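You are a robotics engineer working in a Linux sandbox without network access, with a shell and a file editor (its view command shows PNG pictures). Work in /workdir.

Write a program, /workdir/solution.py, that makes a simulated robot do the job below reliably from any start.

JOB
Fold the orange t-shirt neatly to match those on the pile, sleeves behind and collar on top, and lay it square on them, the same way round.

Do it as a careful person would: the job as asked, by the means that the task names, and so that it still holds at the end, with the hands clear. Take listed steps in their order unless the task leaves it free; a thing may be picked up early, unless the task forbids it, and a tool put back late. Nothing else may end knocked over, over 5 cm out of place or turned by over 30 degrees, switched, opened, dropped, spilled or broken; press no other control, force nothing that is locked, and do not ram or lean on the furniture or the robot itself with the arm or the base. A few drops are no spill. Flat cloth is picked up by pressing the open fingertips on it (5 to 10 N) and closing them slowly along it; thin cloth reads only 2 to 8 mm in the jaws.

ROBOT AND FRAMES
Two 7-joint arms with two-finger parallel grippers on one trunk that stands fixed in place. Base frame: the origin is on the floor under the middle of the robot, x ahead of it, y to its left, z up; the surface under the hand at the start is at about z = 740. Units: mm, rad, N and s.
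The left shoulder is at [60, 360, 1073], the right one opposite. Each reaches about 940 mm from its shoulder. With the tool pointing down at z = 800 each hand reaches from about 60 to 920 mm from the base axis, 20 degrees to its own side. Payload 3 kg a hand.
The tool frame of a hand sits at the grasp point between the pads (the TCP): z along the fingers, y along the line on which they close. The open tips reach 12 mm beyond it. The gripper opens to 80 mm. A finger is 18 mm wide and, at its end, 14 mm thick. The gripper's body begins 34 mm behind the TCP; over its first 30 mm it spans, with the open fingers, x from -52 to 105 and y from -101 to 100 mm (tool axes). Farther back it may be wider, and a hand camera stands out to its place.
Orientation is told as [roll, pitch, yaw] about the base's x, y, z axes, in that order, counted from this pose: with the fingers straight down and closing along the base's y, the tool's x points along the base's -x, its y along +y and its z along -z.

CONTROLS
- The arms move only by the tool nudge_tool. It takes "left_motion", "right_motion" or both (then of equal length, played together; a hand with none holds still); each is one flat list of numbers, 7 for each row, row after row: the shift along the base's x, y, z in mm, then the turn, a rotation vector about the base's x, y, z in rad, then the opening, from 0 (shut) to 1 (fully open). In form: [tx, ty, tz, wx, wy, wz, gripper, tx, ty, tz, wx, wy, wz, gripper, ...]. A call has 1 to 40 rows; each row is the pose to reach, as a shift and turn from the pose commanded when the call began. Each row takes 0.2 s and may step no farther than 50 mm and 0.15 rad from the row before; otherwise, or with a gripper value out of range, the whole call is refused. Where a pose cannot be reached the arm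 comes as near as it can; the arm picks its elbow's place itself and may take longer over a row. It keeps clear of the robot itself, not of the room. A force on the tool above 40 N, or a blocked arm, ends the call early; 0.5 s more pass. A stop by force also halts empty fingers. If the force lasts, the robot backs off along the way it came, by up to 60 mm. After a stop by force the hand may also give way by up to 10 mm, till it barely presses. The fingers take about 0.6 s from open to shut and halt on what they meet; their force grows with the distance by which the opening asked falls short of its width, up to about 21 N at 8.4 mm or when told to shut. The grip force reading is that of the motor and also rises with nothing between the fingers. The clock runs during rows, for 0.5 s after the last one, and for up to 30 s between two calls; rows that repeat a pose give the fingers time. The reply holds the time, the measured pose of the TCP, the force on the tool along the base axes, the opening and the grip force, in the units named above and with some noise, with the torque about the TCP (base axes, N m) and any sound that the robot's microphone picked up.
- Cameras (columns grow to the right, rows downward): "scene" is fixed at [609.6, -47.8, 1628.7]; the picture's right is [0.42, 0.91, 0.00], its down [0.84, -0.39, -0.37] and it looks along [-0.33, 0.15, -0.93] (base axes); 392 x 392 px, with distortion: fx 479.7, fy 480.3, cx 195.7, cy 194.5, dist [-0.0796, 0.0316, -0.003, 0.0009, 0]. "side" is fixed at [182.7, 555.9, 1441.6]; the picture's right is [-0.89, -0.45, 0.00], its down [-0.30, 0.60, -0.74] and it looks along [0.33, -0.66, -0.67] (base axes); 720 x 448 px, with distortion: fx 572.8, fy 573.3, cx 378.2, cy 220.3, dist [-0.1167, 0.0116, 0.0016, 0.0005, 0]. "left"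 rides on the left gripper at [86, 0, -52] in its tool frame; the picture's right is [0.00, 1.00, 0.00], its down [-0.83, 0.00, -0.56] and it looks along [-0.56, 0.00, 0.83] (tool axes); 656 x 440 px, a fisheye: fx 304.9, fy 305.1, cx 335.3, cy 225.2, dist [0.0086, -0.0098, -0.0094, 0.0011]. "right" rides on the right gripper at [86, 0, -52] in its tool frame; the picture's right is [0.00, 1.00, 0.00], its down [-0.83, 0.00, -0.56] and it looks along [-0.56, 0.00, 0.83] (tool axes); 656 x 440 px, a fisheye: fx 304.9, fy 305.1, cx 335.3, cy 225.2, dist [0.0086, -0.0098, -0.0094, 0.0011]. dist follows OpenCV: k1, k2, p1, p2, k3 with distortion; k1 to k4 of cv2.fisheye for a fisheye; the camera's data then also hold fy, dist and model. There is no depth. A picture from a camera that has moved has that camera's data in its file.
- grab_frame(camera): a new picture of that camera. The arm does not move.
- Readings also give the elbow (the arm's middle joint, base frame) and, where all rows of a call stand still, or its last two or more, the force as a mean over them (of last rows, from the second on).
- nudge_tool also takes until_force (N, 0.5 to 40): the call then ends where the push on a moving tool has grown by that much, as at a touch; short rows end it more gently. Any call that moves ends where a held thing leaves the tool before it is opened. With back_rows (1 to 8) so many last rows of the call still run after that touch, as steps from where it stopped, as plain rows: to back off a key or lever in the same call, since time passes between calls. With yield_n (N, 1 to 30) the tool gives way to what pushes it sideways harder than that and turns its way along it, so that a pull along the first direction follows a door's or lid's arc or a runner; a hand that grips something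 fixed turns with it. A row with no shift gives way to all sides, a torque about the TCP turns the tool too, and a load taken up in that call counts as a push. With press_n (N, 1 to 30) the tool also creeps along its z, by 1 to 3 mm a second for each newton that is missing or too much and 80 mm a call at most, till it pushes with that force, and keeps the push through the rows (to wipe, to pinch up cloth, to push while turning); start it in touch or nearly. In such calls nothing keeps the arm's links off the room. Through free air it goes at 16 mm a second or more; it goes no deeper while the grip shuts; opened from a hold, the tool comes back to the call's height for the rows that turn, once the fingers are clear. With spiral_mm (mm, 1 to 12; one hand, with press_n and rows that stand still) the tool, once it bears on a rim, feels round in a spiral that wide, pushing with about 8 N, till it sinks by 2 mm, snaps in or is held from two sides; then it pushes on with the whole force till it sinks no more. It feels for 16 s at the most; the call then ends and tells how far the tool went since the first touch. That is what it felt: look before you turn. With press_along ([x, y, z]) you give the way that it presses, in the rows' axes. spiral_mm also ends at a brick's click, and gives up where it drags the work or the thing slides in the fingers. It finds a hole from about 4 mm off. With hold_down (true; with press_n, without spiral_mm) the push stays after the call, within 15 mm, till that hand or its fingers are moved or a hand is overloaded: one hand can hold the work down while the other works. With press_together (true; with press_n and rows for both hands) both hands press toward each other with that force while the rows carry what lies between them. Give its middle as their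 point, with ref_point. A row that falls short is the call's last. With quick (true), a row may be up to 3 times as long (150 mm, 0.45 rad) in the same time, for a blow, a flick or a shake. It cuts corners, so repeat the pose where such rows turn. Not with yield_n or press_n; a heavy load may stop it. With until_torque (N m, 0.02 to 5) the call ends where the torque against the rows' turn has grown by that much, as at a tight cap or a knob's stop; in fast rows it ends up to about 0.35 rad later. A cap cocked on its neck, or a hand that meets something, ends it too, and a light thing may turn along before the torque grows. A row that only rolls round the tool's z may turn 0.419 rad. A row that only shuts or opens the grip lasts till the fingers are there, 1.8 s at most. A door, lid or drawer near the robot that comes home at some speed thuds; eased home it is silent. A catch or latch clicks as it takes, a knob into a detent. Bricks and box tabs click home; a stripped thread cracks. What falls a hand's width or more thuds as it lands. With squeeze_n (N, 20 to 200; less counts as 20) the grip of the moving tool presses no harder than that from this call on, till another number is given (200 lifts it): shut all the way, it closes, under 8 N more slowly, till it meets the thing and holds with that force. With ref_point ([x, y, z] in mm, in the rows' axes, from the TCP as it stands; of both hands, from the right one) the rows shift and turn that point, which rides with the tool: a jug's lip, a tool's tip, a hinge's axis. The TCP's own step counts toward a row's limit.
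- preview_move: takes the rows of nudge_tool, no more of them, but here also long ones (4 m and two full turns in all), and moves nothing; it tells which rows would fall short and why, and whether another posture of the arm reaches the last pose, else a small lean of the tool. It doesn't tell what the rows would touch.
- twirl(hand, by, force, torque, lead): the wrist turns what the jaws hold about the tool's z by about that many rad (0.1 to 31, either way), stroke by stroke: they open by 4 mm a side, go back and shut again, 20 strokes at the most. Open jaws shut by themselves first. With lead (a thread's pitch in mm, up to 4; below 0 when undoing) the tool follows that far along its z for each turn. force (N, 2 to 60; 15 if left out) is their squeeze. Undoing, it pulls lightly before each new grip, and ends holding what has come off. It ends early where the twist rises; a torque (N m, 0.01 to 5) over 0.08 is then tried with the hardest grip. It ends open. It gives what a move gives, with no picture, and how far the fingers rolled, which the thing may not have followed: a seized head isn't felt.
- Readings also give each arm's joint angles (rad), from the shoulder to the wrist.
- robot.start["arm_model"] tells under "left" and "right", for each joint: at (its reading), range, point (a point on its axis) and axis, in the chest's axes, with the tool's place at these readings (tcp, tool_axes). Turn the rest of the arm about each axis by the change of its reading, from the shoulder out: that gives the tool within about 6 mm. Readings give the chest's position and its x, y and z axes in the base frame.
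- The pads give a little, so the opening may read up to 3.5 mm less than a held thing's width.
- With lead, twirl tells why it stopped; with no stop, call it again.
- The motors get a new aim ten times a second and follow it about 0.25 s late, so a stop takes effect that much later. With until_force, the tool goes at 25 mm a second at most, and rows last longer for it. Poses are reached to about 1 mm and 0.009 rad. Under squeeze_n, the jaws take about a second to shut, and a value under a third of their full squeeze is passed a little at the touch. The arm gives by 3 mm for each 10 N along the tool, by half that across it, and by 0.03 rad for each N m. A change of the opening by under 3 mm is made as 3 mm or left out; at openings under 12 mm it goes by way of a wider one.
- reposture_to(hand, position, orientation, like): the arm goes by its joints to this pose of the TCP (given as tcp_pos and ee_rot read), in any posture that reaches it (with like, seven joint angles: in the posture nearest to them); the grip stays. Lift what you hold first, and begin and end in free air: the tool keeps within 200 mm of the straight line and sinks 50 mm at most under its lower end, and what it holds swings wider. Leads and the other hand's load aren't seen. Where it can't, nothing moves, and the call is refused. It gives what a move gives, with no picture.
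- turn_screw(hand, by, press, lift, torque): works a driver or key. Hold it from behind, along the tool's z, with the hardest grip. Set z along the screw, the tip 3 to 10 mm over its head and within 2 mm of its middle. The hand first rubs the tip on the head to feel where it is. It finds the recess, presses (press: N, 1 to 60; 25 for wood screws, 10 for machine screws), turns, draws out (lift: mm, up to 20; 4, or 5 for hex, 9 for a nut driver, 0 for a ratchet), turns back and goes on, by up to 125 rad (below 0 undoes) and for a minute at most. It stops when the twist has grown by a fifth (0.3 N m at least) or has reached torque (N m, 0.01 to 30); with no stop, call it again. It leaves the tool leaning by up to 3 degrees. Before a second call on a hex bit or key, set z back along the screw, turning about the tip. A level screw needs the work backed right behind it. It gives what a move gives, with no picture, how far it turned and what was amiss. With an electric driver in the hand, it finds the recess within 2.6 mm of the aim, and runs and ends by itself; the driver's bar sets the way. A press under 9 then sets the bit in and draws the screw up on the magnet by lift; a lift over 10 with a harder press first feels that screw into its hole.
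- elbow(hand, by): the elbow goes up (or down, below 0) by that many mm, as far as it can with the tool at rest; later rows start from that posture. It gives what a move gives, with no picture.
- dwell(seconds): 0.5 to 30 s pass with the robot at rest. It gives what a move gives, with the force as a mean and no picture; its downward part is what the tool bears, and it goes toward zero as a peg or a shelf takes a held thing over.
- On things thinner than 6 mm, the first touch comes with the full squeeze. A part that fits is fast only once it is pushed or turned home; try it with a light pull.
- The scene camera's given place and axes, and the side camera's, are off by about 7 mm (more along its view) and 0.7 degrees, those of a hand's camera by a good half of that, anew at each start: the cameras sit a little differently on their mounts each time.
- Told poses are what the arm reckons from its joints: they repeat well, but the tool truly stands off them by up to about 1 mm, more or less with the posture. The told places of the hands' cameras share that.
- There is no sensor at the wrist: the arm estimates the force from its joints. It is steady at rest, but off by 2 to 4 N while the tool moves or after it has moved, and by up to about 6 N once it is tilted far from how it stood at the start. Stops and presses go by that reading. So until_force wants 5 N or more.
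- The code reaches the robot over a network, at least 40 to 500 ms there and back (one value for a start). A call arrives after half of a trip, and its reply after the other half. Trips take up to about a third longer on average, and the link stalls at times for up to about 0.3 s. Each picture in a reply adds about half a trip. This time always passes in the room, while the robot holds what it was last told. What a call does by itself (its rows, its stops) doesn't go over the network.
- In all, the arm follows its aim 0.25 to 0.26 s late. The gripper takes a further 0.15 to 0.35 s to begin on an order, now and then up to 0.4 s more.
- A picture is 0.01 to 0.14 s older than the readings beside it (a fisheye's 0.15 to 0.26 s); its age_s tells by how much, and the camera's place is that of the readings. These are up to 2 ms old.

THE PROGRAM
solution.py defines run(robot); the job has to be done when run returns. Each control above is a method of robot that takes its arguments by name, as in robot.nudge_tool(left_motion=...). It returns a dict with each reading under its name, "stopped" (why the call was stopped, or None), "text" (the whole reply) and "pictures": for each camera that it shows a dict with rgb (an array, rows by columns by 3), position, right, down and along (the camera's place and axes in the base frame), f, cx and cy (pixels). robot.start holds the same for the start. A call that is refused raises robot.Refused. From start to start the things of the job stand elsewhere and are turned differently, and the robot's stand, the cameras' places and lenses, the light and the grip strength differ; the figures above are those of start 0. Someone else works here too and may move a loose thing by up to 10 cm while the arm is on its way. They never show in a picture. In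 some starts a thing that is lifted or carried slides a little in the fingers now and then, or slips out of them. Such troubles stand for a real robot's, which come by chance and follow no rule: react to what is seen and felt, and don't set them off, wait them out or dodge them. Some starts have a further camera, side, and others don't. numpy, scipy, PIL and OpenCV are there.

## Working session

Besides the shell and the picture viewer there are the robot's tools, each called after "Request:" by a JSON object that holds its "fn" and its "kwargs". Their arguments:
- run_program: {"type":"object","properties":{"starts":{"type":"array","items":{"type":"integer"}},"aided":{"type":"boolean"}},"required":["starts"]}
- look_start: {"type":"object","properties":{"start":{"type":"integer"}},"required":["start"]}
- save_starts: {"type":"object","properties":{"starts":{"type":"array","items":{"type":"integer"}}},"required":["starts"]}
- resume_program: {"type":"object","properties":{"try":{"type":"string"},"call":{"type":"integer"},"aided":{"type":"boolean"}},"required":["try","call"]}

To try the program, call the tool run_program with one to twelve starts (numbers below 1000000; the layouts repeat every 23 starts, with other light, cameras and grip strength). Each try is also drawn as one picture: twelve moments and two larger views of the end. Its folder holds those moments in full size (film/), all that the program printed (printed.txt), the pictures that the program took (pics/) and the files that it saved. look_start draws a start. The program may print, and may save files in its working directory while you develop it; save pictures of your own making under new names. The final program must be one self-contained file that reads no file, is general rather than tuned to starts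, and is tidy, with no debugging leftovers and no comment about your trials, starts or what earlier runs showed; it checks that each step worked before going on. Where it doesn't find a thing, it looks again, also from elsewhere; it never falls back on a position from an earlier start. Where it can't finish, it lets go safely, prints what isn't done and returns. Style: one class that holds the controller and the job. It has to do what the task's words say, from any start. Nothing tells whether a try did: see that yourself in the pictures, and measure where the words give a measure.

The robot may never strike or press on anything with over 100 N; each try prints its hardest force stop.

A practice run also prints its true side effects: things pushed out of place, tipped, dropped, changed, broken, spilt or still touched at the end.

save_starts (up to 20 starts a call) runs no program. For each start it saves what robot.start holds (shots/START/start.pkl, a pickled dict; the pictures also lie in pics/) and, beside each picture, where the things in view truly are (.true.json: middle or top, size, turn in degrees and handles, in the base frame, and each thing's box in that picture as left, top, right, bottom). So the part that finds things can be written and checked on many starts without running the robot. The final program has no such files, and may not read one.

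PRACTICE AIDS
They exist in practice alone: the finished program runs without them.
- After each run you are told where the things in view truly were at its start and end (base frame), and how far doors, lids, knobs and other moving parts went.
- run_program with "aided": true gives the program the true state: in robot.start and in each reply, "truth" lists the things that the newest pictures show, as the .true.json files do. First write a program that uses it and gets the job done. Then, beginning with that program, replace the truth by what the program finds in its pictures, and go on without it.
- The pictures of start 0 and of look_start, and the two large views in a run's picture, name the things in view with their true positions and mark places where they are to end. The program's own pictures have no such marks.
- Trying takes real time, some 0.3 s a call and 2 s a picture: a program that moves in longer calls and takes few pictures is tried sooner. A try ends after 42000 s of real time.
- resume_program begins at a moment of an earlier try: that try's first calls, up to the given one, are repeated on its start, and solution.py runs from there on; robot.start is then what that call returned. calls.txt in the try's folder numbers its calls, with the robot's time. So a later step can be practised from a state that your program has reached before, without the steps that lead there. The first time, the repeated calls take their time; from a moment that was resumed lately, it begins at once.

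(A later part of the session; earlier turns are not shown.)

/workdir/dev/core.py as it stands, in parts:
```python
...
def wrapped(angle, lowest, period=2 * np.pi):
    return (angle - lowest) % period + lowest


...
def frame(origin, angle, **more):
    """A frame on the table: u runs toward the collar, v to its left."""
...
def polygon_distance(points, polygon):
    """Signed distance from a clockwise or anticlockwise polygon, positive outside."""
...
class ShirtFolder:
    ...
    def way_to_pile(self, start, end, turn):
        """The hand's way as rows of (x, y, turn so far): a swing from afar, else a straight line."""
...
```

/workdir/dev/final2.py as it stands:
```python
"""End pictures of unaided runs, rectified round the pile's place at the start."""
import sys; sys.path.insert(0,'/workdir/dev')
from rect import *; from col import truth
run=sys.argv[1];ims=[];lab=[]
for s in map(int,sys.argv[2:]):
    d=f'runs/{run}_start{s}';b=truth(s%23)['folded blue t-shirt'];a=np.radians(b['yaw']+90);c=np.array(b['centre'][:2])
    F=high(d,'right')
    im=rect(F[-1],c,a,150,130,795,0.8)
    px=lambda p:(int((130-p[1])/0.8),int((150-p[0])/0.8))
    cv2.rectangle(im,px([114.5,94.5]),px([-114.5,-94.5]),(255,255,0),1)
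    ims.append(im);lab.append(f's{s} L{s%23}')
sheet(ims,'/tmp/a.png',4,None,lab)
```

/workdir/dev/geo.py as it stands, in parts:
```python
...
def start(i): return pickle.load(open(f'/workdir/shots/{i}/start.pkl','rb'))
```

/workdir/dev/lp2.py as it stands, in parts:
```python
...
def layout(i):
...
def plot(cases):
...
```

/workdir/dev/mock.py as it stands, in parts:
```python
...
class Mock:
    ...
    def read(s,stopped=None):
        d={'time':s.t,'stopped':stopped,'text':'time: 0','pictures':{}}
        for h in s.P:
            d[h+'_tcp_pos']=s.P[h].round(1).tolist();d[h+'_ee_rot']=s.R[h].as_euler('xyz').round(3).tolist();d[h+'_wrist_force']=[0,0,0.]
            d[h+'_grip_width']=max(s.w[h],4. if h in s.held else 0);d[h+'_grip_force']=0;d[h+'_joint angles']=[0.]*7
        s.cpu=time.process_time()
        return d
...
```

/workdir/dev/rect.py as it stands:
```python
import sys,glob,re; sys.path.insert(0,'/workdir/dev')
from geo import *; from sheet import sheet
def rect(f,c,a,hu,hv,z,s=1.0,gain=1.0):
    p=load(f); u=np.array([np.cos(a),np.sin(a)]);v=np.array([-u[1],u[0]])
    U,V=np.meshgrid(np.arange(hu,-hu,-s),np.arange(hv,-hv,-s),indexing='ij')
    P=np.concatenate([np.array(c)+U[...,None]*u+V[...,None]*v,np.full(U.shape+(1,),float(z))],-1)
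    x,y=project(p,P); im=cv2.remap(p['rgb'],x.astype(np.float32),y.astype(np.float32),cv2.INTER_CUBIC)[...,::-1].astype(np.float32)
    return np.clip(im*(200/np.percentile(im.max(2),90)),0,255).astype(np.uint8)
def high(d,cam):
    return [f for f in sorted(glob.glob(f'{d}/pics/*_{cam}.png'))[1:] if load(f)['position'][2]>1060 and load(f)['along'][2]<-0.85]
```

```bash
cd /workdir; sed -n 900,910p dev/core.py; cat /tmp/t.py; cat dev/lp3.py | head -80; cat dev/dbg2.py; cat dev/summ.sh
```

```text
                self.clear_hands()
                return
        print("The shirt lies folded on the pile.")


def run(robot):
    ShirtFolder(robot).work()
import sys; sys.path.insert(0,'/workdir/dev')
from core import *
from lp2 import layout,plot
from lp3 import margin
from contact import first_contact
from geo import start
class R: pass
r=R();r.start=start(0);r.Refused=KeyError;J=ShirtFolder(r);C=[]
import core;T=core.tow_track
def spy(*a):
    global late;late=a[-1];return T(*a)
core.tow_track=spy
for i in range(23):
    b,p,held,end,neck=layout(i);b.taper=0;J.shirt=b;J.pile=p;turn=wrapped(p.angle-b.angle,-1.5*np.pi)
    tr=J.way_to_pile(b.world([50,-65]),p.world([22,-75]),turn)
    if late: print(i,late,'margin %.0f'%margin(tr,p,turn),first_contact(tr,p,turn),'r %.0f'%np.linalg.norm(tr[:,:2]-[60,-360],axis=1).max())
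    else: print(i,'margin %.0f'%margin(tr,p,turn),end='; ')
import sys; sys.path.insert(0,'/workdir/dev')
import numpy as np
from core_r5 import *
from lp2 import layout, plot
from contact import first_contact
def tow_track3(start, end, angles, farthest, corner, late):
    ways, count = heading(angles), len(angles)
    pivot = start - TRAIL * ways[:, 0]
    limits, bounds = [], []
    def limit(direction, travel, most, reach=0):
        limits.append(np.append(direction @ travel, reach)); bounds.append(most)
    gate=count-1-late
    for k in range(count):
        travel = ways * (np.arange(count) <= k)
        place = pivot + TRAIL * ways[:, k]
        for bearing in heading(np.radians(np.arange(-20, 51, 10))).T:
            limit(bearing,travel,bearing @ (SHOULDER["right"][:2] - place),-1)
        limit([1,0],travel,farthest-place[0]);limit([0,-1],travel,640+place[1])
        if k<gate and angles[k]-angles[-1] < np.pi/2:
            ahead = heading(angles[k]-SLANT)
            limit(ahead,travel,ahead @ (corner-place)-CLEAR)
        if k==gate:
            left=heading(angles[k]+np.pi/2)
            limit(left,travel,left@(corner-place)+SIDEWAYS)
    cost = np.concatenate([np.full(count - 1, 0.1), [-1, 0.4]])
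    plan = linprog(cost, limits, bounds, np.column_stack([ways, [0, 0]]), end - TRAIL * ways[:, -1] - pivot,
                   [(4, None)] * (count - 1) + [(0, 290), (760, 870)])
    if not plan.success:
        return None,None
    pivots = np.repeat(pivot + np.cumsum(np.vstack([[0, 0], (ways * plan.x[:-1]).T]), axis=0), 2, axis=0)[1:-1]
    knots = np.column_stack([pivots + TRAIL * np.repeat(ways.T, 2, axis=0), np.repeat(angles, 2)])
    run = lengths(knots[:, :2])
    steps = np.arange(-40, run[-1] + 45, 5)
    return np.column_stack([gaussian_filter1d(np.interp(steps, run, column), 3, mode="nearest") for column in knots.T]),plan.x
CLEAR=45;SIDEWAYS=35
def margin(tr,p,turn):
    P=np.array([[0,-92],[214,-92],[214,92],[0,92.]])
    e=np.column_stack([np.full(20,-27),np.linspace(90,165,20)]);m=1e9
    for x,y,t in tr:
        if polygon_distance(p.local([[x,y]]),P)[0]<10: break
        m=min(m,polygon_distance(p.local(frame([x,y],p.angle-turn+t).world(e)),P).min())
    return m
if __name__=='__main__':
  C=[];CLEAR=float(sys.argv[1]);SIDEWAYS=float(sys.argv[2])
  for i in range(23):
    b,p,held,end,neck=layout(i);turn=wrapped(p.angle-b.angle,-1.5*np.pi);first=b.angle+np.pi+SLANT
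    far=max(820,p.world([p.length,0])[0]+210)
    for late in range(0,9):
      tr,x=tow_track3(held-14*heading(b.angle+np.pi+0.76),end,first+turn*np.linspace(0,1,25),far,p.world([p.length,p.width/2+5]),late)
      if tr is not None: break
    if tr is None: print(i,'none');continue
    tr[:,2]-=first
    print(str(i).ljust(3),'pile ang %4.0f'%np.degrees(p.angle),'late %d straight %.0f margin %.0f len %.0f'%(late,x[-2],margin(tr,p,turn),5*len(tr)),first_contact(tr,p,turn),'maxx %.0f'%(tr[:,0].max()),'r %.0f'%np.linalg.norm(tr[:,:2]-[60,-360],axis=1).max())
    C.append((str(i),tr,p,turn))
  plot(C)

import time as _time, traceback as _tb
_LOG = open('log.txt', 'w', buffering=1)
def log(*a): print(*a, file=_LOG)
class Log:
    def __init__(s, r): s._r = r; s.start = r.start; s.Refused = r.Refused; s.t0 = _time.time(); s.n = 0; s.truth = r.start.get('truth')
    def __getattr__(s, name):
        f = getattr(s._r, name)
        def g(**kw):
            s.n += 1
            try: L = f(**kw)
            except s.Refused as e: log('#%d' % s.n, name, 'REFUSED', e); raise
            if L.get('truth'): s.truth = L['truth']
            if name in ('nudge_tool', 'reposture_to'):
                hs = [h for h in HANDS if h + '_motion' in kw or kw.get('hand') == h]
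                log('#%d t=%.1f real=%.0f rows=%s' % (s.n, L['time'], _time.time() - s.t0, len(kw[hs[0] + '_motion']) // 7 if name[0] == 'n' else 'REPOSTURE'), L['stopped'] or '',
                      *['| %s %s r%s Fz%.1f w%.1f g%.0f j%s' % (h[0], L[h + '_tcp_pos'], np.degrees(L[h + '_ee_rot']).round().astype(int).tolist(), L[h + '_wrist_force'][2], L[h + '_grip_width'], L[h + '_grip_force'], np.round(L[h + '_joint angles'], 1).tolist()) for h in hs])
                extra = [l for l in L['text'].split('\n') if not l.startswith(('time:', 'left_', 'right_', 'chest', 'left joints', 'right joints'))]
                if extra: log('   TEXT', extra)
            elif name == 'preview_move':
                if 'short' in L['text']: log('#%d' % s.n, 'preview', L['text'][:200].replace('\n', ' '))
            else: log('#%d' % s.n, name, kw if name == 'grab_frame' else '')
            return L
        return g
def desc(o):
    return None if o is None else {k: ({a: b.round(1).tolist() for a, b in v.items()} if isinstance(v, dict) else np.round(np.degrees(v) if k in ('angle', 'skew') else v, 3 if k == 'scale' else 1).tolist()) for k, v in vars(o).items() if k not in ('u', 'v', 'world', 'local', 'outline', 'half', 'middle')}
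def tr(robot):
    for t in robot.truth or []: log('   TRUTH', {k: v for k, v in t.items() if k != 'box'})
class Job(ShirtFolder):
    def recognise(s, *a):
        r = super().recognise(*a); log('   survey', desc(r)); tr(s.robot); return r
    def drift(s, hand, *a, **k):
        r = super().drift(hand, *a, **k); log('   drift', hand, None if r is None else r.round(1)); return r
    def close_on(s, grips):
        super().close_on(grips); log('   pinched', *grips, *['MISSED ' + h for h in grips if not s.holds(h)])
    def let_go(s, *a): log('   laid'); super().let_go(*a)
    def release(s, *a): log('   laid'); super().release(*a)
    def clear_hands(s): log('   TROUBLE', _tb.format_exc().strip().split('\n')[-1]); super().clear_hands()
    def measure(s, colour, *a):
        r = super().measure(colour, *a); log('pile' if colour is blue else 'done', desc(r))
        if colour is orange:
            tr(s.robot); s.shirt = r; T = s.target()
            log('   RESULT off %.0f origin %s turn %.1f size %.0f x %.0f taper %.0f collar %.0f jut %.0f' % (s.offset(), T.local(r.origin).round(), np.degrees(wrapped(r.angle - T.angle, -np.pi)), r.length, r.width, r.taper, r.collar, r.jut))
        return r
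    def next_pull(s):
        r = super().next_pull(); log('   edge', r and (r[0].round(), round(r[1], 2), 'to %.0f' % s.offset(r[2])), 'offset %.0f' % s.offset(), 'mounts', {h: (round(m[0], 2), m[1].round().tolist()) for h, m in s.mounts.items()}); return r
    def way_to_pile(s, *a):
        r = super().way_to_pile(*a); log('   way', len(r), r[np.linspace(0, len(r) - 1, 10).astype(int)].round(1).tolist()); return r
def run(robot):
    try: Job(Log(robot)).work()
    except Exception as e:
        log(_tb.format_exc()); print('CRASH', repr(e)[:150])
for d in runs/$1_start*; do echo == $d L$(( ${d##*start} % 23 )); grep -E "RESULT|TROUBLE|MISSED|'stage': 3|edge|preview|short|other arm" $d/log.txt | sed -E "s/'ragged': [0-9.]+, //; s/, 'stage': 3//; s/ mounts.*//; s/'//g; s/array//; s/np.float64//" | cut -c1-160; done
```

```bash
cd /workdir/dev; cat > /tmp/t2.py <<'E'
import sys; sys.path.insert(0,'/workdir/dev')
from core import *
from lp2 import layout,plot
from lp3 import margin
from contact import first_contact
from geo import start
class R: pass
r=R();r.start=start(0);r.Refused=KeyError;J=ShirtFolder(r);C=[]
import core;T=core.tow_track
def spy(*a):
    global late,ang;late=a[-1];ang=a[2];return T(*a)
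core.tow_track=spy
for i in (4,15,9):
    b,p,held,end,neck=layout(i);b.taper=0;J.shirt=b;J.pile=p;turn=wrapped(p.angle-b.angle,-1.5*np.pi)
    tr=J.way_to_pile(b.world([50,-65]),p.world([22,-75]),turn)
    print(i,'late',late,'turn',np.degrees(turn),'swerve',np.round(ang[12]-(ang[0]+ang[-1])/2,2),'pile',p.origin,np.degrees(p.angle))
    P=np.array([[0,-92],[214,-92],[214,92],[0,92.]])
    e=np.column_stack([np.full(20,-27),np.linspace(90,165,20)])
    for k,(x,y,t) in enumerate(tr):
        if polygon_distance(p.local([[x,y]]),P)[0]<10: break
        d=polygon_distance(p.local(frame([x,y],p.angle-turn+t).world(e)),P)
        if d.min()<45: print(k,p.local([x,y]).round(),'to go %.0f'%np.degrees(turn-t),'m %.0f'%d.min(),d.argmin(), 'hand off pile %.0f'%polygon_distance(p.local([[x,y]]),P)[0])
    C.append((str(i),tr,p,turn))
plot(C)
E
cd /tmp; python3 /tmp/t2.py; grep -n "def plot" -A22 /workdir/dev/lp2.py
```

```text
4 late 3 turn -209.82150513950126 swerve 0.0 pile [ 397.10689436 -383.6546294 ] -21.0
229 [383. 137.] to go -81 m 44 18 hand off pile 175
230 [385. 132.] to go -81 m 40 18 hand off pile 176
231 [387. 128.] to go -81 m 36 19 hand off pile 176
232 [388. 124.] to go -80 m 33 19 hand off pile 177
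233 [388. 120.] to go -80 m 31 19 hand off pile 177
234 [388. 117.] to go -79 m 29 19 hand off pile 176
235 [387. 113.] to go -79 m 28 19 hand off pile 174
236 [385. 110.] to go -78 m 28 19 hand off pile 172
237 [383. 108.] to go -76 m 28 18 hand off pile 170
238 [380. 105.] to go -75 m 28 17 hand off pile 166
239 [376. 103.] to go -74 m 29 16 hand off pile 163
240 [373. 101.] to go -72 m 30 15 hand off pile 159
241 [369.  99.] to go -71 m 31 14 hand off pile 155
242 [365.  97.] to go -69 m 31 13 hand off pile 151
243 [361.  96.] to go -68 m 32 11 hand off pile 147
244 [357.  94.] to go -66 m 32 10 hand off pile 143
245 [353.  93.] to go -65 m 32 9 hand off pile 139
246 [349.  91.] to go -63 m 33 8 hand off pile 135
247 [345.  90.] to go -62 m 33 7 hand off pile 131
248 [340.  89.] to go -60 m 33 5 hand off pile 126
249 [336.  88.] to go -59 m 33 4 hand off pile 122
250 [332.  87.] to go -57 m 32 3 hand off pile 118
251 [328.  86.] to go -56 m 32 2 hand off pile 114
252 [323.  85.] to go -54 m 31 1 hand off pile 109
253 [319.  85.] to go -53 m 31 0 hand off pile 105
254 [315.  84.] to go -51 m 31 0 hand off pile 101
255 [310.  84.] to go -50 m 31 0 hand off pile 96
256 [306.  84.] to go -48 m 32 0 hand off pile 92
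257 [302.  84.] to go -47 m 33 0 hand off pile 88
258 [297.  84.] to go -45 m 35 0 hand off pile 83
259 [293.  84.] to go -44 m 38 0 hand off pile 79
260 [289.  84.] to go -42 m 40 0 hand off pile 75
261 [284.  84.] to go -41 m 42 0 hand off pile 70
262 [280.  84.] to go -39 m 45 0 hand off pile 66
273 [242.  70.] to go -30 m 42 0 hand off pile 28
274 [240.  65.] to go -30 m 38 0 hand off pile 26
275 [238.  61.] to go -30 m 34 0 hand off pile 24
276 [236.  56.] to go -29 m 30 0 hand off pile 22
277 [233.  52.] to go -29 m 25 0 hand off pile 19
278 [231.  47.] to go -29 m 21 0 hand off pile 17
279 [229.  43.] to go -29 m 16 0 hand off pile 15
280 [227.  38.] to go -29 m 12 0 hand off pile 13
281 [225.  34.] to go -29 m 7 0 hand off pile 11
15 late 3 turn -188.71599985802268 swerve 0.0 pile [ 411.17835729 -366.11435717] -14.0
196 [391. 134.] to go -81 m 43 19 hand off pile 182
197 [393. 129.] to go -81 m 39 19 hand off pile 183
198 [394. 125.] to go -80 m 36 19 hand off pile 183
199 [395. 121.] to go -80 m 34 19 hand off pile 184
200 [396. 117.] to go -80 m 32 19 hand off pile 183
201 [395. 114.] to go -79 m 31 19 hand off pile 182
202 [394. 111.] to go -78 m 29 19 hand off pile 181
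203 [391. 108.] to go -77 m 29 19 hand off pile 178
204 [389. 105.] to go -76 m 29 19 hand off pile 175
205 [386. 103.] to go -74 m 30 18 hand off pile 172
206 [382. 101.] to go -73 m 31 17 hand off pile 168
207 [378.  99.] to go -71 m 32 16 hand off pile 164
208 [375.  97.] to go -70 m 33 15 hand off pile 161
209 [371.  95.] to go -69 m 33 14 hand off pile 157
210 [367.  94.] to go -67 m 34 13 hand off pile 153
211 [363.  92.] to go -66 m 34 12 hand off pile 149
212 [359.  91.] to go -64 m 35 10 hand off pile 145
213 [355.  89.] to go -63 m 35 9 hand off pile 141
214 [350.  88.] to go -61 m 35 8 hand off pile 136
215 [346.  87.] to go -60 m 35 7 hand off pile 132
216 [342.  86.] to go -58 m 35 6 hand off pile 128
217 [338.  85.] to go -57 m 35 4 hand off pile 124
218 [334.  84.] to go -55 m 35 3 hand off pile 120
219 [330.  83.] to go -54 m 34 2 hand off pile 116
220 [325.  83.] to go -52 m 33 1 hand off pile 111
221 [321.  82.] to go -51 m 33 0 hand off pile 107
222 [317.  82.] to go -49 m 32 0 hand off pile 103
223 [313.  81.] to go -48 m 32 0 hand off pile 99
224 [308.  81.] to go -47 m 33 0 hand off pile 94
225 [304.  81.] to go -45 m 34 0 hand off pile 90
226 [300.  81.] to go -44 m 36 0 hand off pile 86
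227 [295.  81.] to go -42 m 38 0 hand off pile 81
228 [291.  82.] to go -41 m 40 0 hand off pile 77
229 [287.  82.] to go -39 m 43 0 hand off pile 73
242 [241.  68.] to go -27 m 44 0 hand off pile 27
243 [238.  63.] to go -27 m 40 0 hand off pile 24
244 [236.  59.] to go -27 m 35 0 hand off pile 22
245 [234.  55.] to go -27 m 31 0 hand off pile 20
246 [231.  50.] to go -27 m 27 0 hand off pile 17
247 [229.  46.] to go -27 m 22 0 hand off pile 15
248 [226.  42.] to go -27 m 18 0 hand off pile 12
249 [224.  37.] to go -27 m 13 0 hand off pile 10
9 late 1 turn -198.2891845464993 swerve 0.0 pile [ 452.06518151 -414.26575385] -2.0
200 [403.  97.] to go -70 m 44 19 hand off pile 189
201 [403.  93.] to go -69 m 42 19 hand off pile 189
202 [403.  89.] to go -69 m 40 19 hand off pile 189
203 [403.  84.] to go -69 m 37 19 hand off pile 189
204 [403.  80.] to go -68 m 35 19 hand off pile 189
205 [403.  76.] to go -68 m 33 19 hand off pile 189
206 [403.  72.] to go -68 m 32 19 hand off pile 189
207 [402.  69.] to go -67 m 30 19 hand off pile 188
208 [400.  66.] to go -66 m 29 19 hand off pile 186
209 [397.  63.] to go -65 m 28 19 hand off pile 183
210 [394.  61.] to go -64 m 27 19 hand off pile 180
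211 [391.  60.] to go -63 m 27 19 hand off pile 177
212 [387.  58.] to go -61 m 27 19 hand off pile 173
213 [383.  57.] to go -60 m 28 19 hand off pile 169
214 [379.  56.] to go -58 m 29 18 hand off pile 165
215 [375.  55.] to go -57 m 30 16 hand off pile 161
216 [371.  54.] to go -55 m 31 15 hand off pile 157
217 [366.  53.] to go -54 m 32 14 hand off pile 152
218 [362.  53.] to go -52 m 32 13 hand off pile 148
219 [358.  52.] to go -51 m 33 12 hand off pile 144
220 [354.  52.] to go -49 m 33 11 hand off pile 140
221 [349.  52.] to go -48 m 34 9 hand off pile 135
222 [345.  52.] to go -46 m 34 8 hand off pile 131
223 [341.  52.] to go -45 m 34 7 hand off pile 127
224 [336.  52.] to go -44 m 34 6 hand off pile 122
225 [332.  52.] to go -42 m 34 5 hand off pile 118
226 [328.  52.] to go -41 m 33 4 hand off pile 114
227 [323.  53.] to go -39 m 33 2 hand off pile 109
228 [319.  53.] to go -38 m 33 1 hand off pile 105
229 [315.  54.] to go -36 m 32 0 hand off pile 101
230 [311.  54.] to go -35 m 31 0 hand off pile 97
231 [306.  55.] to go -33 m 32 0 hand off pile 92
232 [302.  56.] to go -32 m 32 0 hand off pile 88
233 [298.  57.] to go -30 m 33 0 hand off pile 84
234 [294.  59.] to go -29 m 35 0 hand off pile 80
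235 [290.  60.] to go -27 m 37 0 hand off pile 76
236 [286.  61.] to go -26 m 39 0 hand off pile 72
237 [282.  63.] to go -24 m 42 0 hand off pile 68
42:def plot(cases):
43-  ims=[]
44-  for name,tr,p,turn in cases:
45-    im=np.full((300,330,3),255,np.uint8);px=lambda P:np.column_stack([(300-P[:,1])/3,(1100-P[:,0])/3]).round().astype(np.int32)
46-    for xx,yy,t in tr[::12]:
47-        cv2.polylines(im,[px(frame([xx,yy],p.angle-turn+t).world([[195,-22],[-27,-22],[-27,165],[195,165]]))],False,(0,160,255),1)
48-    cv2.polylines(im,[px(p.world([[0,-92],[214,-92],[214,92],[0,92]]))],True,(255,0,0),2);cv2.polylines(im,[px(tr)],False,(0,0,0),2)
49-    cv2.putText(im,name,(5,20),0,.6,(0,0,0),2);ims.append(im)
50-  while len(ims)%6: ims.append(np.full_like(ims[0],255))
51-  cv2.imwrite('/tmp/a.png',np.vstack([np.hstack(ims[k:k+6]) for k in range(0,len(ims),6)]))
52-if __name__=='__main__':
53-  C=[]
54-  for i in range(23):
55-    b,p,held,end,neck=layout(i);turn=wrapped(p.angle-b.angle,-1.5*np.pi);first=b.angle+np.pi+SLANT
56-    far=max(820,p.world([p.length,0])[0]+210) if len(sys.argv)<2 else neck+float(sys.argv[1])
57-    tr,x=tow_track2(held-14*heading(b.angle+np.pi+0.76),end,first+turn*np.linspace(0,1,25),far,p.world([p.length,p.width/2+5]))
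58-    if tr is None: print(i,'none');continue
59-    tr[:,2]-=first
60-    print(str(i).ljust(3),'pile ang %4.0f'%np.degrees(p.angle),'clear %.0f straight %.0f'%(x[-1],x[-3]),first_contact(tr,p,turn),'maxx %.0f (neck+%.0f)'%(tr[:,0].max(),tr[:,0].max()-neck),'r %.0f'%np.linalg.norm(tr[:,:2]-[60,-360],axis=1).max())
61-    C.append((str(i),tr,p,turn))
62-  plot(C)
```

```bash
cd /workdir; cat dev/core.py dev/dbg2.py > solution.py; cp dev/core.py dev/core_r7.py; python3 -c "import ast;ast.parse(open('solution.py').read())"
```

```text
(no output)
```

Request:
{"fn": "run_program", "kwargs": {"starts": [326,337,331,322,327,328,329,330,333,334,338,339]}}

```text
start 326: the program ran to its end; ended at 146 s after 70 calls; force stops 0; side effects: none; picture: runs/014_start326/film.png
truly, at the start (base frame, mm): orange t-shirt middle [477.0, 34.0, 742.0], its own corners (two of the hem, then the upper outer ends) [[274.0, -166.0, 742.0], [222.0, 163.0, 742.0], [551.0, 301.0, 743.0], [630.0, -197.0, 743.0]], the middle of its top edge [677.0, 66.0, 742.0], 100% lying open; folded blue t-shirt middle [497.0, -422.0, 771.0], turned -110.0 degrees; folded green t-shirt middle [507.0, -418.0, 750.0], turned -113.0 degrees
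truly, at the end (base frame, mm): orange t-shirt middle [487.0, -417.0, 792.0], its own corners (two of the hem, then the upper outer ends) [[579.0, -411.0, 790.0], [548.0, -486.0, 790.0], [537.0, -377.0, 795.0], [503.0, -477.0, 791.0]], the middle of its top edge [595.0, -463.0, 783.0], 29% lying open; folded blue t-shirt middle [497.0, -422.0, 771.0], turned -111.0 degrees; folded green t-shirt middle [507.0, -418.0, 750.0], turned -113.0 degrees
The shirt lies folded on the pile.

start 337: the program ran to its end; ended at 136 s after 69 calls; force stops 0; side effects: none; picture: runs/014_start337/film.png
truly, at the start (base frame, mm): orange t-shirt middle [531.0, 39.0, 742.0], its own corners (two of the hem, then the upper outer ends) [[285.0, -106.0, 742.0], [316.0, 226.0, 742.0], [669.0, 279.0, 743.0], [622.0, -223.0, 743.0]], the middle of its top edge [733.0, 20.0, 742.0], 100% lying open; folded blue t-shirt middle [515.0, -392.0, 771.0], turned -104.0 degrees; folded green t-shirt middle [525.0, -392.0, 750.0], turned -106.0 degrees
truly, at the end (base frame, mm): orange t-shirt middle [495.0, -385.0, 793.0], its own corners (two of the hem, then the upper outer ends) [[586.0, -369.0, 791.0], [564.0, -447.0, 790.0], [538.0, -332.0, 804.0], [527.0, -442.0, 791.0]], the middle of its top edge [612.0, -400.0, 783.0], 29% lying open; folded blue t-shirt middle [515.0, -392.0, 771.0], turned -103.0 degrees; folded green t-shirt middle [525.0, -392.0, 750.0], turned -106.0 degrees
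The shirt lies folded on the pile.

start 331: the program ran to its end; ended at 174 s after 85 calls; force stops 0; side effects: none; picture: runs/014_start331/film.png
truly, at the start (base frame, mm): orange t-shirt middle [582.0, 53.0, 742.0], its own corners (two of the hem, then the upper outer ends) [[406.0, -172.0, 742.0], [313.0, 148.0, 742.0], [622.0, 327.0, 743.0], [763.0, -157.0, 743.0]], the middle of its top edge [777.0, 110.0, 742.0], 100% lying open; folded blue t-shirt middle [559.0, -418.0, 771.0], turned -92.0 degrees; folded green t-shirt middle [569.0, -418.0, 750.0], turned -95.0 degrees
truly, at the end (base frame, mm): orange t-shirt middle [553.0, -418.0, 793.0], its own corners (two of the hem, then the upper outer ends) [[628.0, -375.0, 790.0], [633.0, -434.0, 792.0], [590.0, -358.0, 797.0], [600.0, -454.0, 791.0]], the middle of its top edge [667.0, -417.0, 783.0], 28% lying open; folded blue t-shirt middle [559.0, -418.0, 771.0], turned -92.0 degrees; folded green t-shirt middle [569.0, -417.0, 750.0], turned -95.0 degrees
The shirt lies folded on the pile.

start 322: the program ran to its end; ended at 142 s after 68 calls; force stops 0; side effects: none; picture: runs/014_start322/film.png
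truly, at the start (base frame, mm): orange t-shirt middle [500.0, 109.0, 742.0], its own corners (two of the hem, then the upper outer ends) [[263.0, -50.0, 742.0], [274.0, 282.0, 742.0], [623.0, 357.0, 743.0], [607.0, -147.0, 743.0]], the middle of its top edge [703.0, 102.0, 742.0], 100% lying open; folded blue t-shirt middle [467.0, -339.0, 771.0], turned -69.0 degrees; folded green t-shirt middle [476.0, -331.0, 750.0], turned -71.0 degrees
truly, at the end (base frame, mm): orange t-shirt middle [458.0, -342.0, 792.0], its own corners (two of the hem, then the upper outer ends) [[516.0, -284.0, 790.0], [539.0, -363.0, 791.0], [472.0, -274.0, 799.0], [507.0, -375.0, 790.0]], the middle of its top edge [577.0, -303.0, 783.0], 31% lying open; folded blue t-shirt middle [467.0, -339.0, 771.0], turned -69.0 degrees; folded green t-shirt middle [476.0, -331.0, 750.0], turned -71.0 degrees
The shirt lies folded on the pile.

start 327: the program ran to its end; ended at 128 s after 67 calls; force stops 0; side effects: none; picture: runs/014_start327/film.png
truly, at the start (base frame, mm): orange t-shirt middle [548.0, 44.0, 742.0], its own corners (two of the hem, then the upper outer ends) [[365.0, -175.0, 742.0], [282.0, 147.0, 742.0], [596.0, 317.0, 743.0], [722.0, -172.0, 743.0]], the middle of its top edge [744.0, 94.0, 742.0], 100% lying open; folded blue t-shirt middle [556.0, -402.0, 771.0], turned -62.0 degrees; folded green t-shirt middle [563.0, -397.0, 750.0], turned -65.0 degrees
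truly, at the end (base frame, mm): orange t-shirt middle [534.0, -408.0, 793.0], its own corners (two of the hem, then the upper outer ends) [[583.0, -339.0, 790.0], [626.0, -408.0, 790.0], [528.0, -341.0, 798.0], [592.0, -426.0, 790.0]], the middle of its top edge [640.0, -352.0, 783.0], 29% lying open; folded blue t-shirt middle [556.0, -402.0, 771.0], turned -62.0 degrees; folded green t-shirt middle [563.0, -397.0, 750.0], turned -65.0 degrees
The shirt lies folded on the pile.

start 328: the program ran to its end; ended at 137 s after 71 calls; force stops 0; side effects: none; picture: runs/014_start328/film.png
truly, at the start (base frame, mm): orange t-shirt middle [549.0, 120.0, 742.0], its own corners (two of the hem, then the upper outer ends) [[316.0, -44.0, 742.0], [319.0, 289.0, 742.0], [666.0, 372.0, 743.0], [662.0, -133.0, 743.0]], the middle of its top edge [752.0, 118.0, 742.0], 100% lying open; folded blue t-shirt middle [399.0, -344.0, 771.0], turned -78.0 degrees; folded green t-shirt middle [410.0, -332.0, 750.0], turned -81.0 degrees
truly, at the end (base frame, mm): orange t-shirt middle [383.0, -349.0, 793.0], its own corners (two of the hem, then the upper outer ends) [[449.0, -303.0, 791.0], [453.0, -366.0, 790.0], [405.0, -287.0, 797.0], [435.0, -388.0, 791.0]], the middle of its top edge [503.0, -315.0, 783.0], 29% lying open; folded blue t-shirt middle [399.0, -344.0, 771.0], turned -78.0 degrees; folded green t-shirt middle [410.0, -332.0, 750.0], turned -81.0 degrees
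The shirt lies folded on the pile.

start 329: the program ran to its end; ended at 240 s after 105 calls; force stops 0; side effects: none; picture: runs/014_start329/film.png
truly, at the start (base frame, mm): orange t-shirt middle [574.0, 95.0, 742.0], its own corners (two of the hem, then the upper outer ends) [[335.0, -60.0, 742.0], [351.0, 272.0, 742.0], [701.0, 341.0, 743.0], [677.0, -163.0, 743.0]], the middle of its top edge [777.0, 85.0, 742.0], 100% lying open; folded blue t-shirt middle [525.0, -375.0, 771.0], turned -66.0 degrees; folded green t-shirt middle [533.0, -369.0, 750.0], turned -68.0 degrees
truly, at the end (base frame, mm): orange t-shirt middle [494.0, -409.0, 793.0], its own corners (two of the hem, then the upper outer ends) [[552.0, -340.0, 790.0], [589.0, -405.0, 788.0], [498.0, -340.0, 797.0], [546.0, -432.0, 791.0]], the middle of its top edge [601.0, -364.0, 783.0], 28% lying open; folded blue t-shirt middle [504.0, -407.0, 771.0], turned -72.0 degrees; folded green t-shirt middle [530.0, -374.0, 750.0], turned -69.0 degrees
The shirt lies folded on the pile.

start 330: the program ran to its end; ended at 151 s after 70 calls; force stops 0; side effects: none; picture: runs/014_start330/film.png
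truly, at the start (base frame, mm): orange t-shirt middle [569.0, -68.0, 742.0], its own corners (two of the hem, then the upper outer ends) [[352.0, -253.0, 742.0], [325.0, 79.0, 742.0], [663.0, 192.0, 743.0], [704.0, -311.0, 743.0]], the middle of its top edge [771.0, -52.0, 742.0], 100% lying open; folded blue t-shirt middle [601.0, -464.0, 771.0], turned -65.0 degrees; folded green t-shirt middle [608.0, -458.0, 750.0], turned -68.0 degrees
truly, at the end (base frame, mm): orange t-shirt middle [579.0, -471.0, 792.0], its own corners (two of the hem, then the upper outer ends) [[627.0, -404.0, 791.0], [665.0, -479.0, 790.0], [583.0, -416.0, 800.0], [636.0, -496.0, 791.0]], the middle of its top edge [690.0, -419.0, 783.0], 30% lying open; folded blue t-shirt middle [601.0, -464.0, 771.0], turned -65.0 degrees; folded green t-shirt middle [609.0, -457.0, 750.0], turned -68.0 degrees
The shirt lies folded on the pile.

start 333: the program ran to its end; ended at 135 s after 73 calls; force stops 0; side effects: none; picture: runs/014_start333/film.png
truly, at the start (base frame, mm): orange t-shirt middle [498.0, 36.0, 742.0], its own corners (two of the hem, then the upper outer ends) [[294.0, -164.0, 742.0], [244.0, 165.0, 742.0], [573.0, 303.0, 743.0], [650.0, -196.0, 743.0]], the middle of its top edge [698.0, 67.0, 742.0], 100% lying open; folded blue t-shirt middle [379.0, -379.0, 771.0], turned -89.0 degrees; folded green t-shirt middle [389.0, -375.0, 750.0], turned -91.0 degrees
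truly, at the end (base frame, mm): orange t-shirt middle [358.0, -382.0, 793.0], its own corners (two of the hem, then the upper outer ends) [[445.0, -338.0, 791.0], [448.0, -415.0, 791.0], [397.0, -324.0, 800.0], [390.0, -436.0, 791.0]], the middle of its top edge [468.0, -385.0, 783.0], 28% lying open; folded blue t-shirt middle [377.0, -380.0, 771.0], turned -89.0 degrees; folded green t-shirt middle [389.0, -375.0, 750.0], turned -91.0 degrees
The shirt lies folded on the pile.

start 334: the program ran to its end; ended at 139 s after 72 calls; force stops 0; side effects: none; picture: runs/014_start334/film.png
truly, at the start (base frame, mm): orange t-shirt middle [505.0, 12.0, 742.0], its own corners (two of the hem, then the upper outer ends) [[275.0, -157.0, 742.0], [272.0, 176.0, 742.0], [617.0, 266.0, 743.0], [623.0, -239.0, 743.0]], the middle of its top edge [708.0, 14.0, 742.0], 100% lying open; folded blue t-shirt middle [402.0, -403.0, 771.0], turned -119.0 degrees; folded green t-shirt middle [410.0, -399.0, 750.0], turned -121.0 degrees
truly, at the end (base frame, mm): orange t-shirt middle [381.0, -384.0, 792.0], its own corners (two of the hem, then the upper outer ends) [[462.0, -381.0, 790.0], [423.0, -455.0, 791.0], [436.0, -338.0, 796.0], [402.0, -445.0, 791.0]], the middle of its top edge [494.0, -439.0, 783.0], 30% lying open; folded blue t-shirt middle [401.0, -403.0, 771.0], turned -119.0 degrees; folded green t-shirt middle [410.0, -399.0, 750.0], turned -121.0 degrees
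The shirt lies folded on the pile.

start 338: the program ran to its end; ended at 170 s after 74 calls; force stops 0; side effects: none; picture: runs/014_start338/film.png
truly, at the start (base frame, mm): orange t-shirt middle [490.0, 52.0, 742.0], its own corners (two of the hem, then the upper outer ends) [[274.0, -135.0, 742.0], [245.0, 197.0, 742.0], [582.0, 313.0, 743.0], [626.0, -190.0, 743.0]], the middle of its top edge [692.0, 69.0, 742.0], 100% lying open; folded blue t-shirt middle [397.0, -381.0, 771.0], turned -67.0 degrees; folded green t-shirt middle [404.0, -374.0, 750.0], turned -70.0 degrees
truly, at the end (base frame, mm): orange t-shirt middle [393.0, -382.0, 793.0], its own corners (two of the hem, then the upper outer ends) [[458.0, -322.0, 789.0], [481.0, -397.0, 791.0], [411.0, -322.0, 798.0], [437.0, -409.0, 792.0]], the middle of its top edge [508.0, -348.0, 782.0], 30% lying open; folded blue t-shirt middle [396.0, -383.0, 771.0], turned -67.0 degrees; folded green t-shirt middle [404.0, -374.0, 750.0], turned -70.0 degrees
The shirt lies folded on the pile.

start 339: the program ran to its end; ended at 149 s after 72 calls; force stops 0; side effects: none; picture: runs/014_start339/film.png
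truly, at the start (base frame, mm): orange t-shirt middle [542.0, 16.0, 742.0], its own corners (two of the hem, then the upper outer ends) [[377.0, -217.0, 742.0], [269.0, 98.0, 742.0], [569.0, 292.0, 743.0], [732.0, -186.0, 743.0]], the middle of its top edge [734.0, 82.0, 742.0], 100% lying open; folded blue t-shirt middle [375.0, -429.0, 771.0], turned -76.0 degrees; folded green t-shirt middle [385.0, -417.0, 750.0], turned -78.0 degrees
truly, at the end (base frame, mm): orange t-shirt middle [355.0, -430.0, 792.0], its own corners (two of the hem, then the upper outer ends) [[416.0, -370.0, 790.0], [441.0, -448.0, 790.0], [361.0, -364.0, 795.0], [407.0, -463.0, 791.0]], the middle of its top edge [473.0, -400.0, 783.0], 30% lying open; folded blue t-shirt middle [375.0, -430.0, 771.0], turned -75.0 degrees; folded green t-shirt middle [385.0, -417.0, 750.0], turned -78.0 degrees
The shirt lies folded on the pile.
```

```bash
cd /workdir; bash dev/summ.sh 014; python3 dev/final2.py 014 326 337 331 322 327 328 329 330 333 334 338 339
```

```text
== runs/014_start322 L0
   survey {origin: [545.3, 106.0], angle: 176.9, length: 229.4, width: 188.4, taper: -14.9, collar: 4.1, jut: 5.5}
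   edge (([  0., -94.]), 3.52, to 4) offset 660
   RESULT off 7 origin [4. 2.] turn -2.2 size 229 x 189 taper -9 collar -1 jut 4
== runs/014_start326 L4
   survey {origin: [546.3, 32.0], angle: 189.4, length: 224.0, width: 183.7, taper: -14.7, collar: 3.7, jut: 1.8}
   edge (([  0., -92.]), 3.52, to 4) offset 617
   RESULT off 2 origin [-1.  1.] turn -0.3 size 223 x 191 taper 7 collar -8 jut 3
== runs/014_start327 L5
   survey {origin: [545.6, 31.4], angle: 190.6, length: 227.9, width: 187.0, taper: -5.7, collar: 4.3, jut: 3.6}
   edge (([  0., -91.]), 3.52, to 4) offset 639
   RESULT off 13 origin [-8. -2.] turn 2.8 size 225 x 189 taper -2 collar -3 jut 3
== runs/014_start328 L6
   survey {origin: [548.8, 130.6], angle: 181.4, length: 230.6, width: 185.9, taper: -16.8, collar: 13.0, jut: 6.3}
   edge (([  0., -93.]), 3.52, to 4) offset 661
   RESULT off 6 origin [-3. -6.] turn 1.7 size 231 x 185 taper -4 collar 4 jut 4
== runs/014_start329 L7
   survey {origin: [545.7, 76.6], angle: 174.9, length: 226.3, width: 182.6, taper: 2.4, collar: 8.2, jut: 1.9}
   edge (([  0., -87.]), 3.52, to 4) offset 682
   RESULT off 2 origin [1. 1.] turn -0.6 size 211 x 179 taper -6 collar -1 jut 3
   edge (([0., 0.]), 3.14, to 15) offset 35
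   RESULT off 16 origin [12. 13.] turn 0.7 size 211 x 179 taper 1 collar -1 jut 7
   edge (([105., -90.]), -1.57, to 16) offset 57
   RESULT off 25 origin [16.  8.] turn 4.2 size 221 x 187 taper 9 collar -10 jut 3
   edge (([77., 94.]), 1.57, to 9) offset 33
   RESULT off 6 origin [-3. -5.] turn -0.2 size 222 x 186 taper 2 collar -4 jut 3
== runs/014_start330 L8
   survey {origin: [553.1, -65.5], angle: 184.5, length: 236.7, width: 190.1, taper: -11.7, collar: 0.7, jut: 6.2}
   edge (([  0., -94.]), 3.52, to 4) offset 650
   RESULT off 15 origin [-11.  -4.] turn 2.2 size 230 x 191 taper 2 collar -4 jut 4
== runs/014_start331 L9
   survey {origin: [542.1, 43.3], angle: 197.1, length: 227.4, width: 176.3, taper: -1.0, collar: 9.7, jut: 1.9}
   edge (([  0., -84.]), 3.52, to 4) offset 632
   RESULT off 30 origin [-3. -1.] turn 7.8 size 223 x 177 taper 1 collar -1 jut 3
   edge (([145., -89.]), -1.57, to 10) offset 30
   RESULT off 17 origin [  3. -13.] turn 7.5 size 224 x 182 taper 7 collar -12 jut 2
== runs/014_start333 L11
   survey {origin: [544.8, 17.3], angle: 186.5, length: 225.3, width: 185.5, taper: 3.7, collar: 4.1, jut: 2.2}
   edge (([  0., -88.]), 3.52, to 4) offset 574
   RESULT off 14 origin [-13.  -2.] turn 0.5 size 219 x 184 taper 14 collar -7 jut 3
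== runs/014_start334 L12
   survey {origin: [550.2, 12.0], angle: 178.1, length: 236.6, width: 188.1, taper: -14.5, collar: 2.9, jut: 7.7}
   edge (([  0., -94.]), 3.52, to 4) offset 612
   RESULT off 20 origin [-12.  -4.] turn 4.2 size 233 x 189 taper -4 collar -6 jut 6
== runs/014_start337 L15
   survey {origin: [545.9, 40.3], angle: 172.0, length: 227.1, width: 188.9, taper: 11.7, collar: 8.1, jut: 2.9}
   edge (([  0., -88.]), 3.52, to 4) offset 618
   RESULT off 10 origin [-7. -4.] turn 1.7 size 223 x 192 taper 17 collar 8 jut 2
== runs/014_start338 L16
   survey {origin: [554.3, 45.6], angle: 184.0, length: 229.6, width: 186.5, taper: -3.9, collar: 4.0, jut: 3.0}
   edge (([  0., -90.]), 3.52, to 4) offset 585
   RESULT off 9 origin [4. 4.] turn -3.4 size 222 x 190 taper 3 collar -3 jut 3
== runs/014_start339 L17
#22 preview left hand would fall short: row 8, 9, 10, 11, 12, 13, 14, 15 (row 8: the arm would meet the other arm; short by 16.0 mm and 0.017 rad; another postu
   survey {origin: [553.7, 6.9], angle: 195.0, length: 230.7, width: 187.3, taper: -12.4, collar: 2.3, jut: 3.5}
   edge (([  0., -93.]), 3.52, to 4) offset 559
   RESULT off 10 origin [-7.  1.] turn 1.6 size 228 x 191 taper 5 collar -5 jut 3
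```

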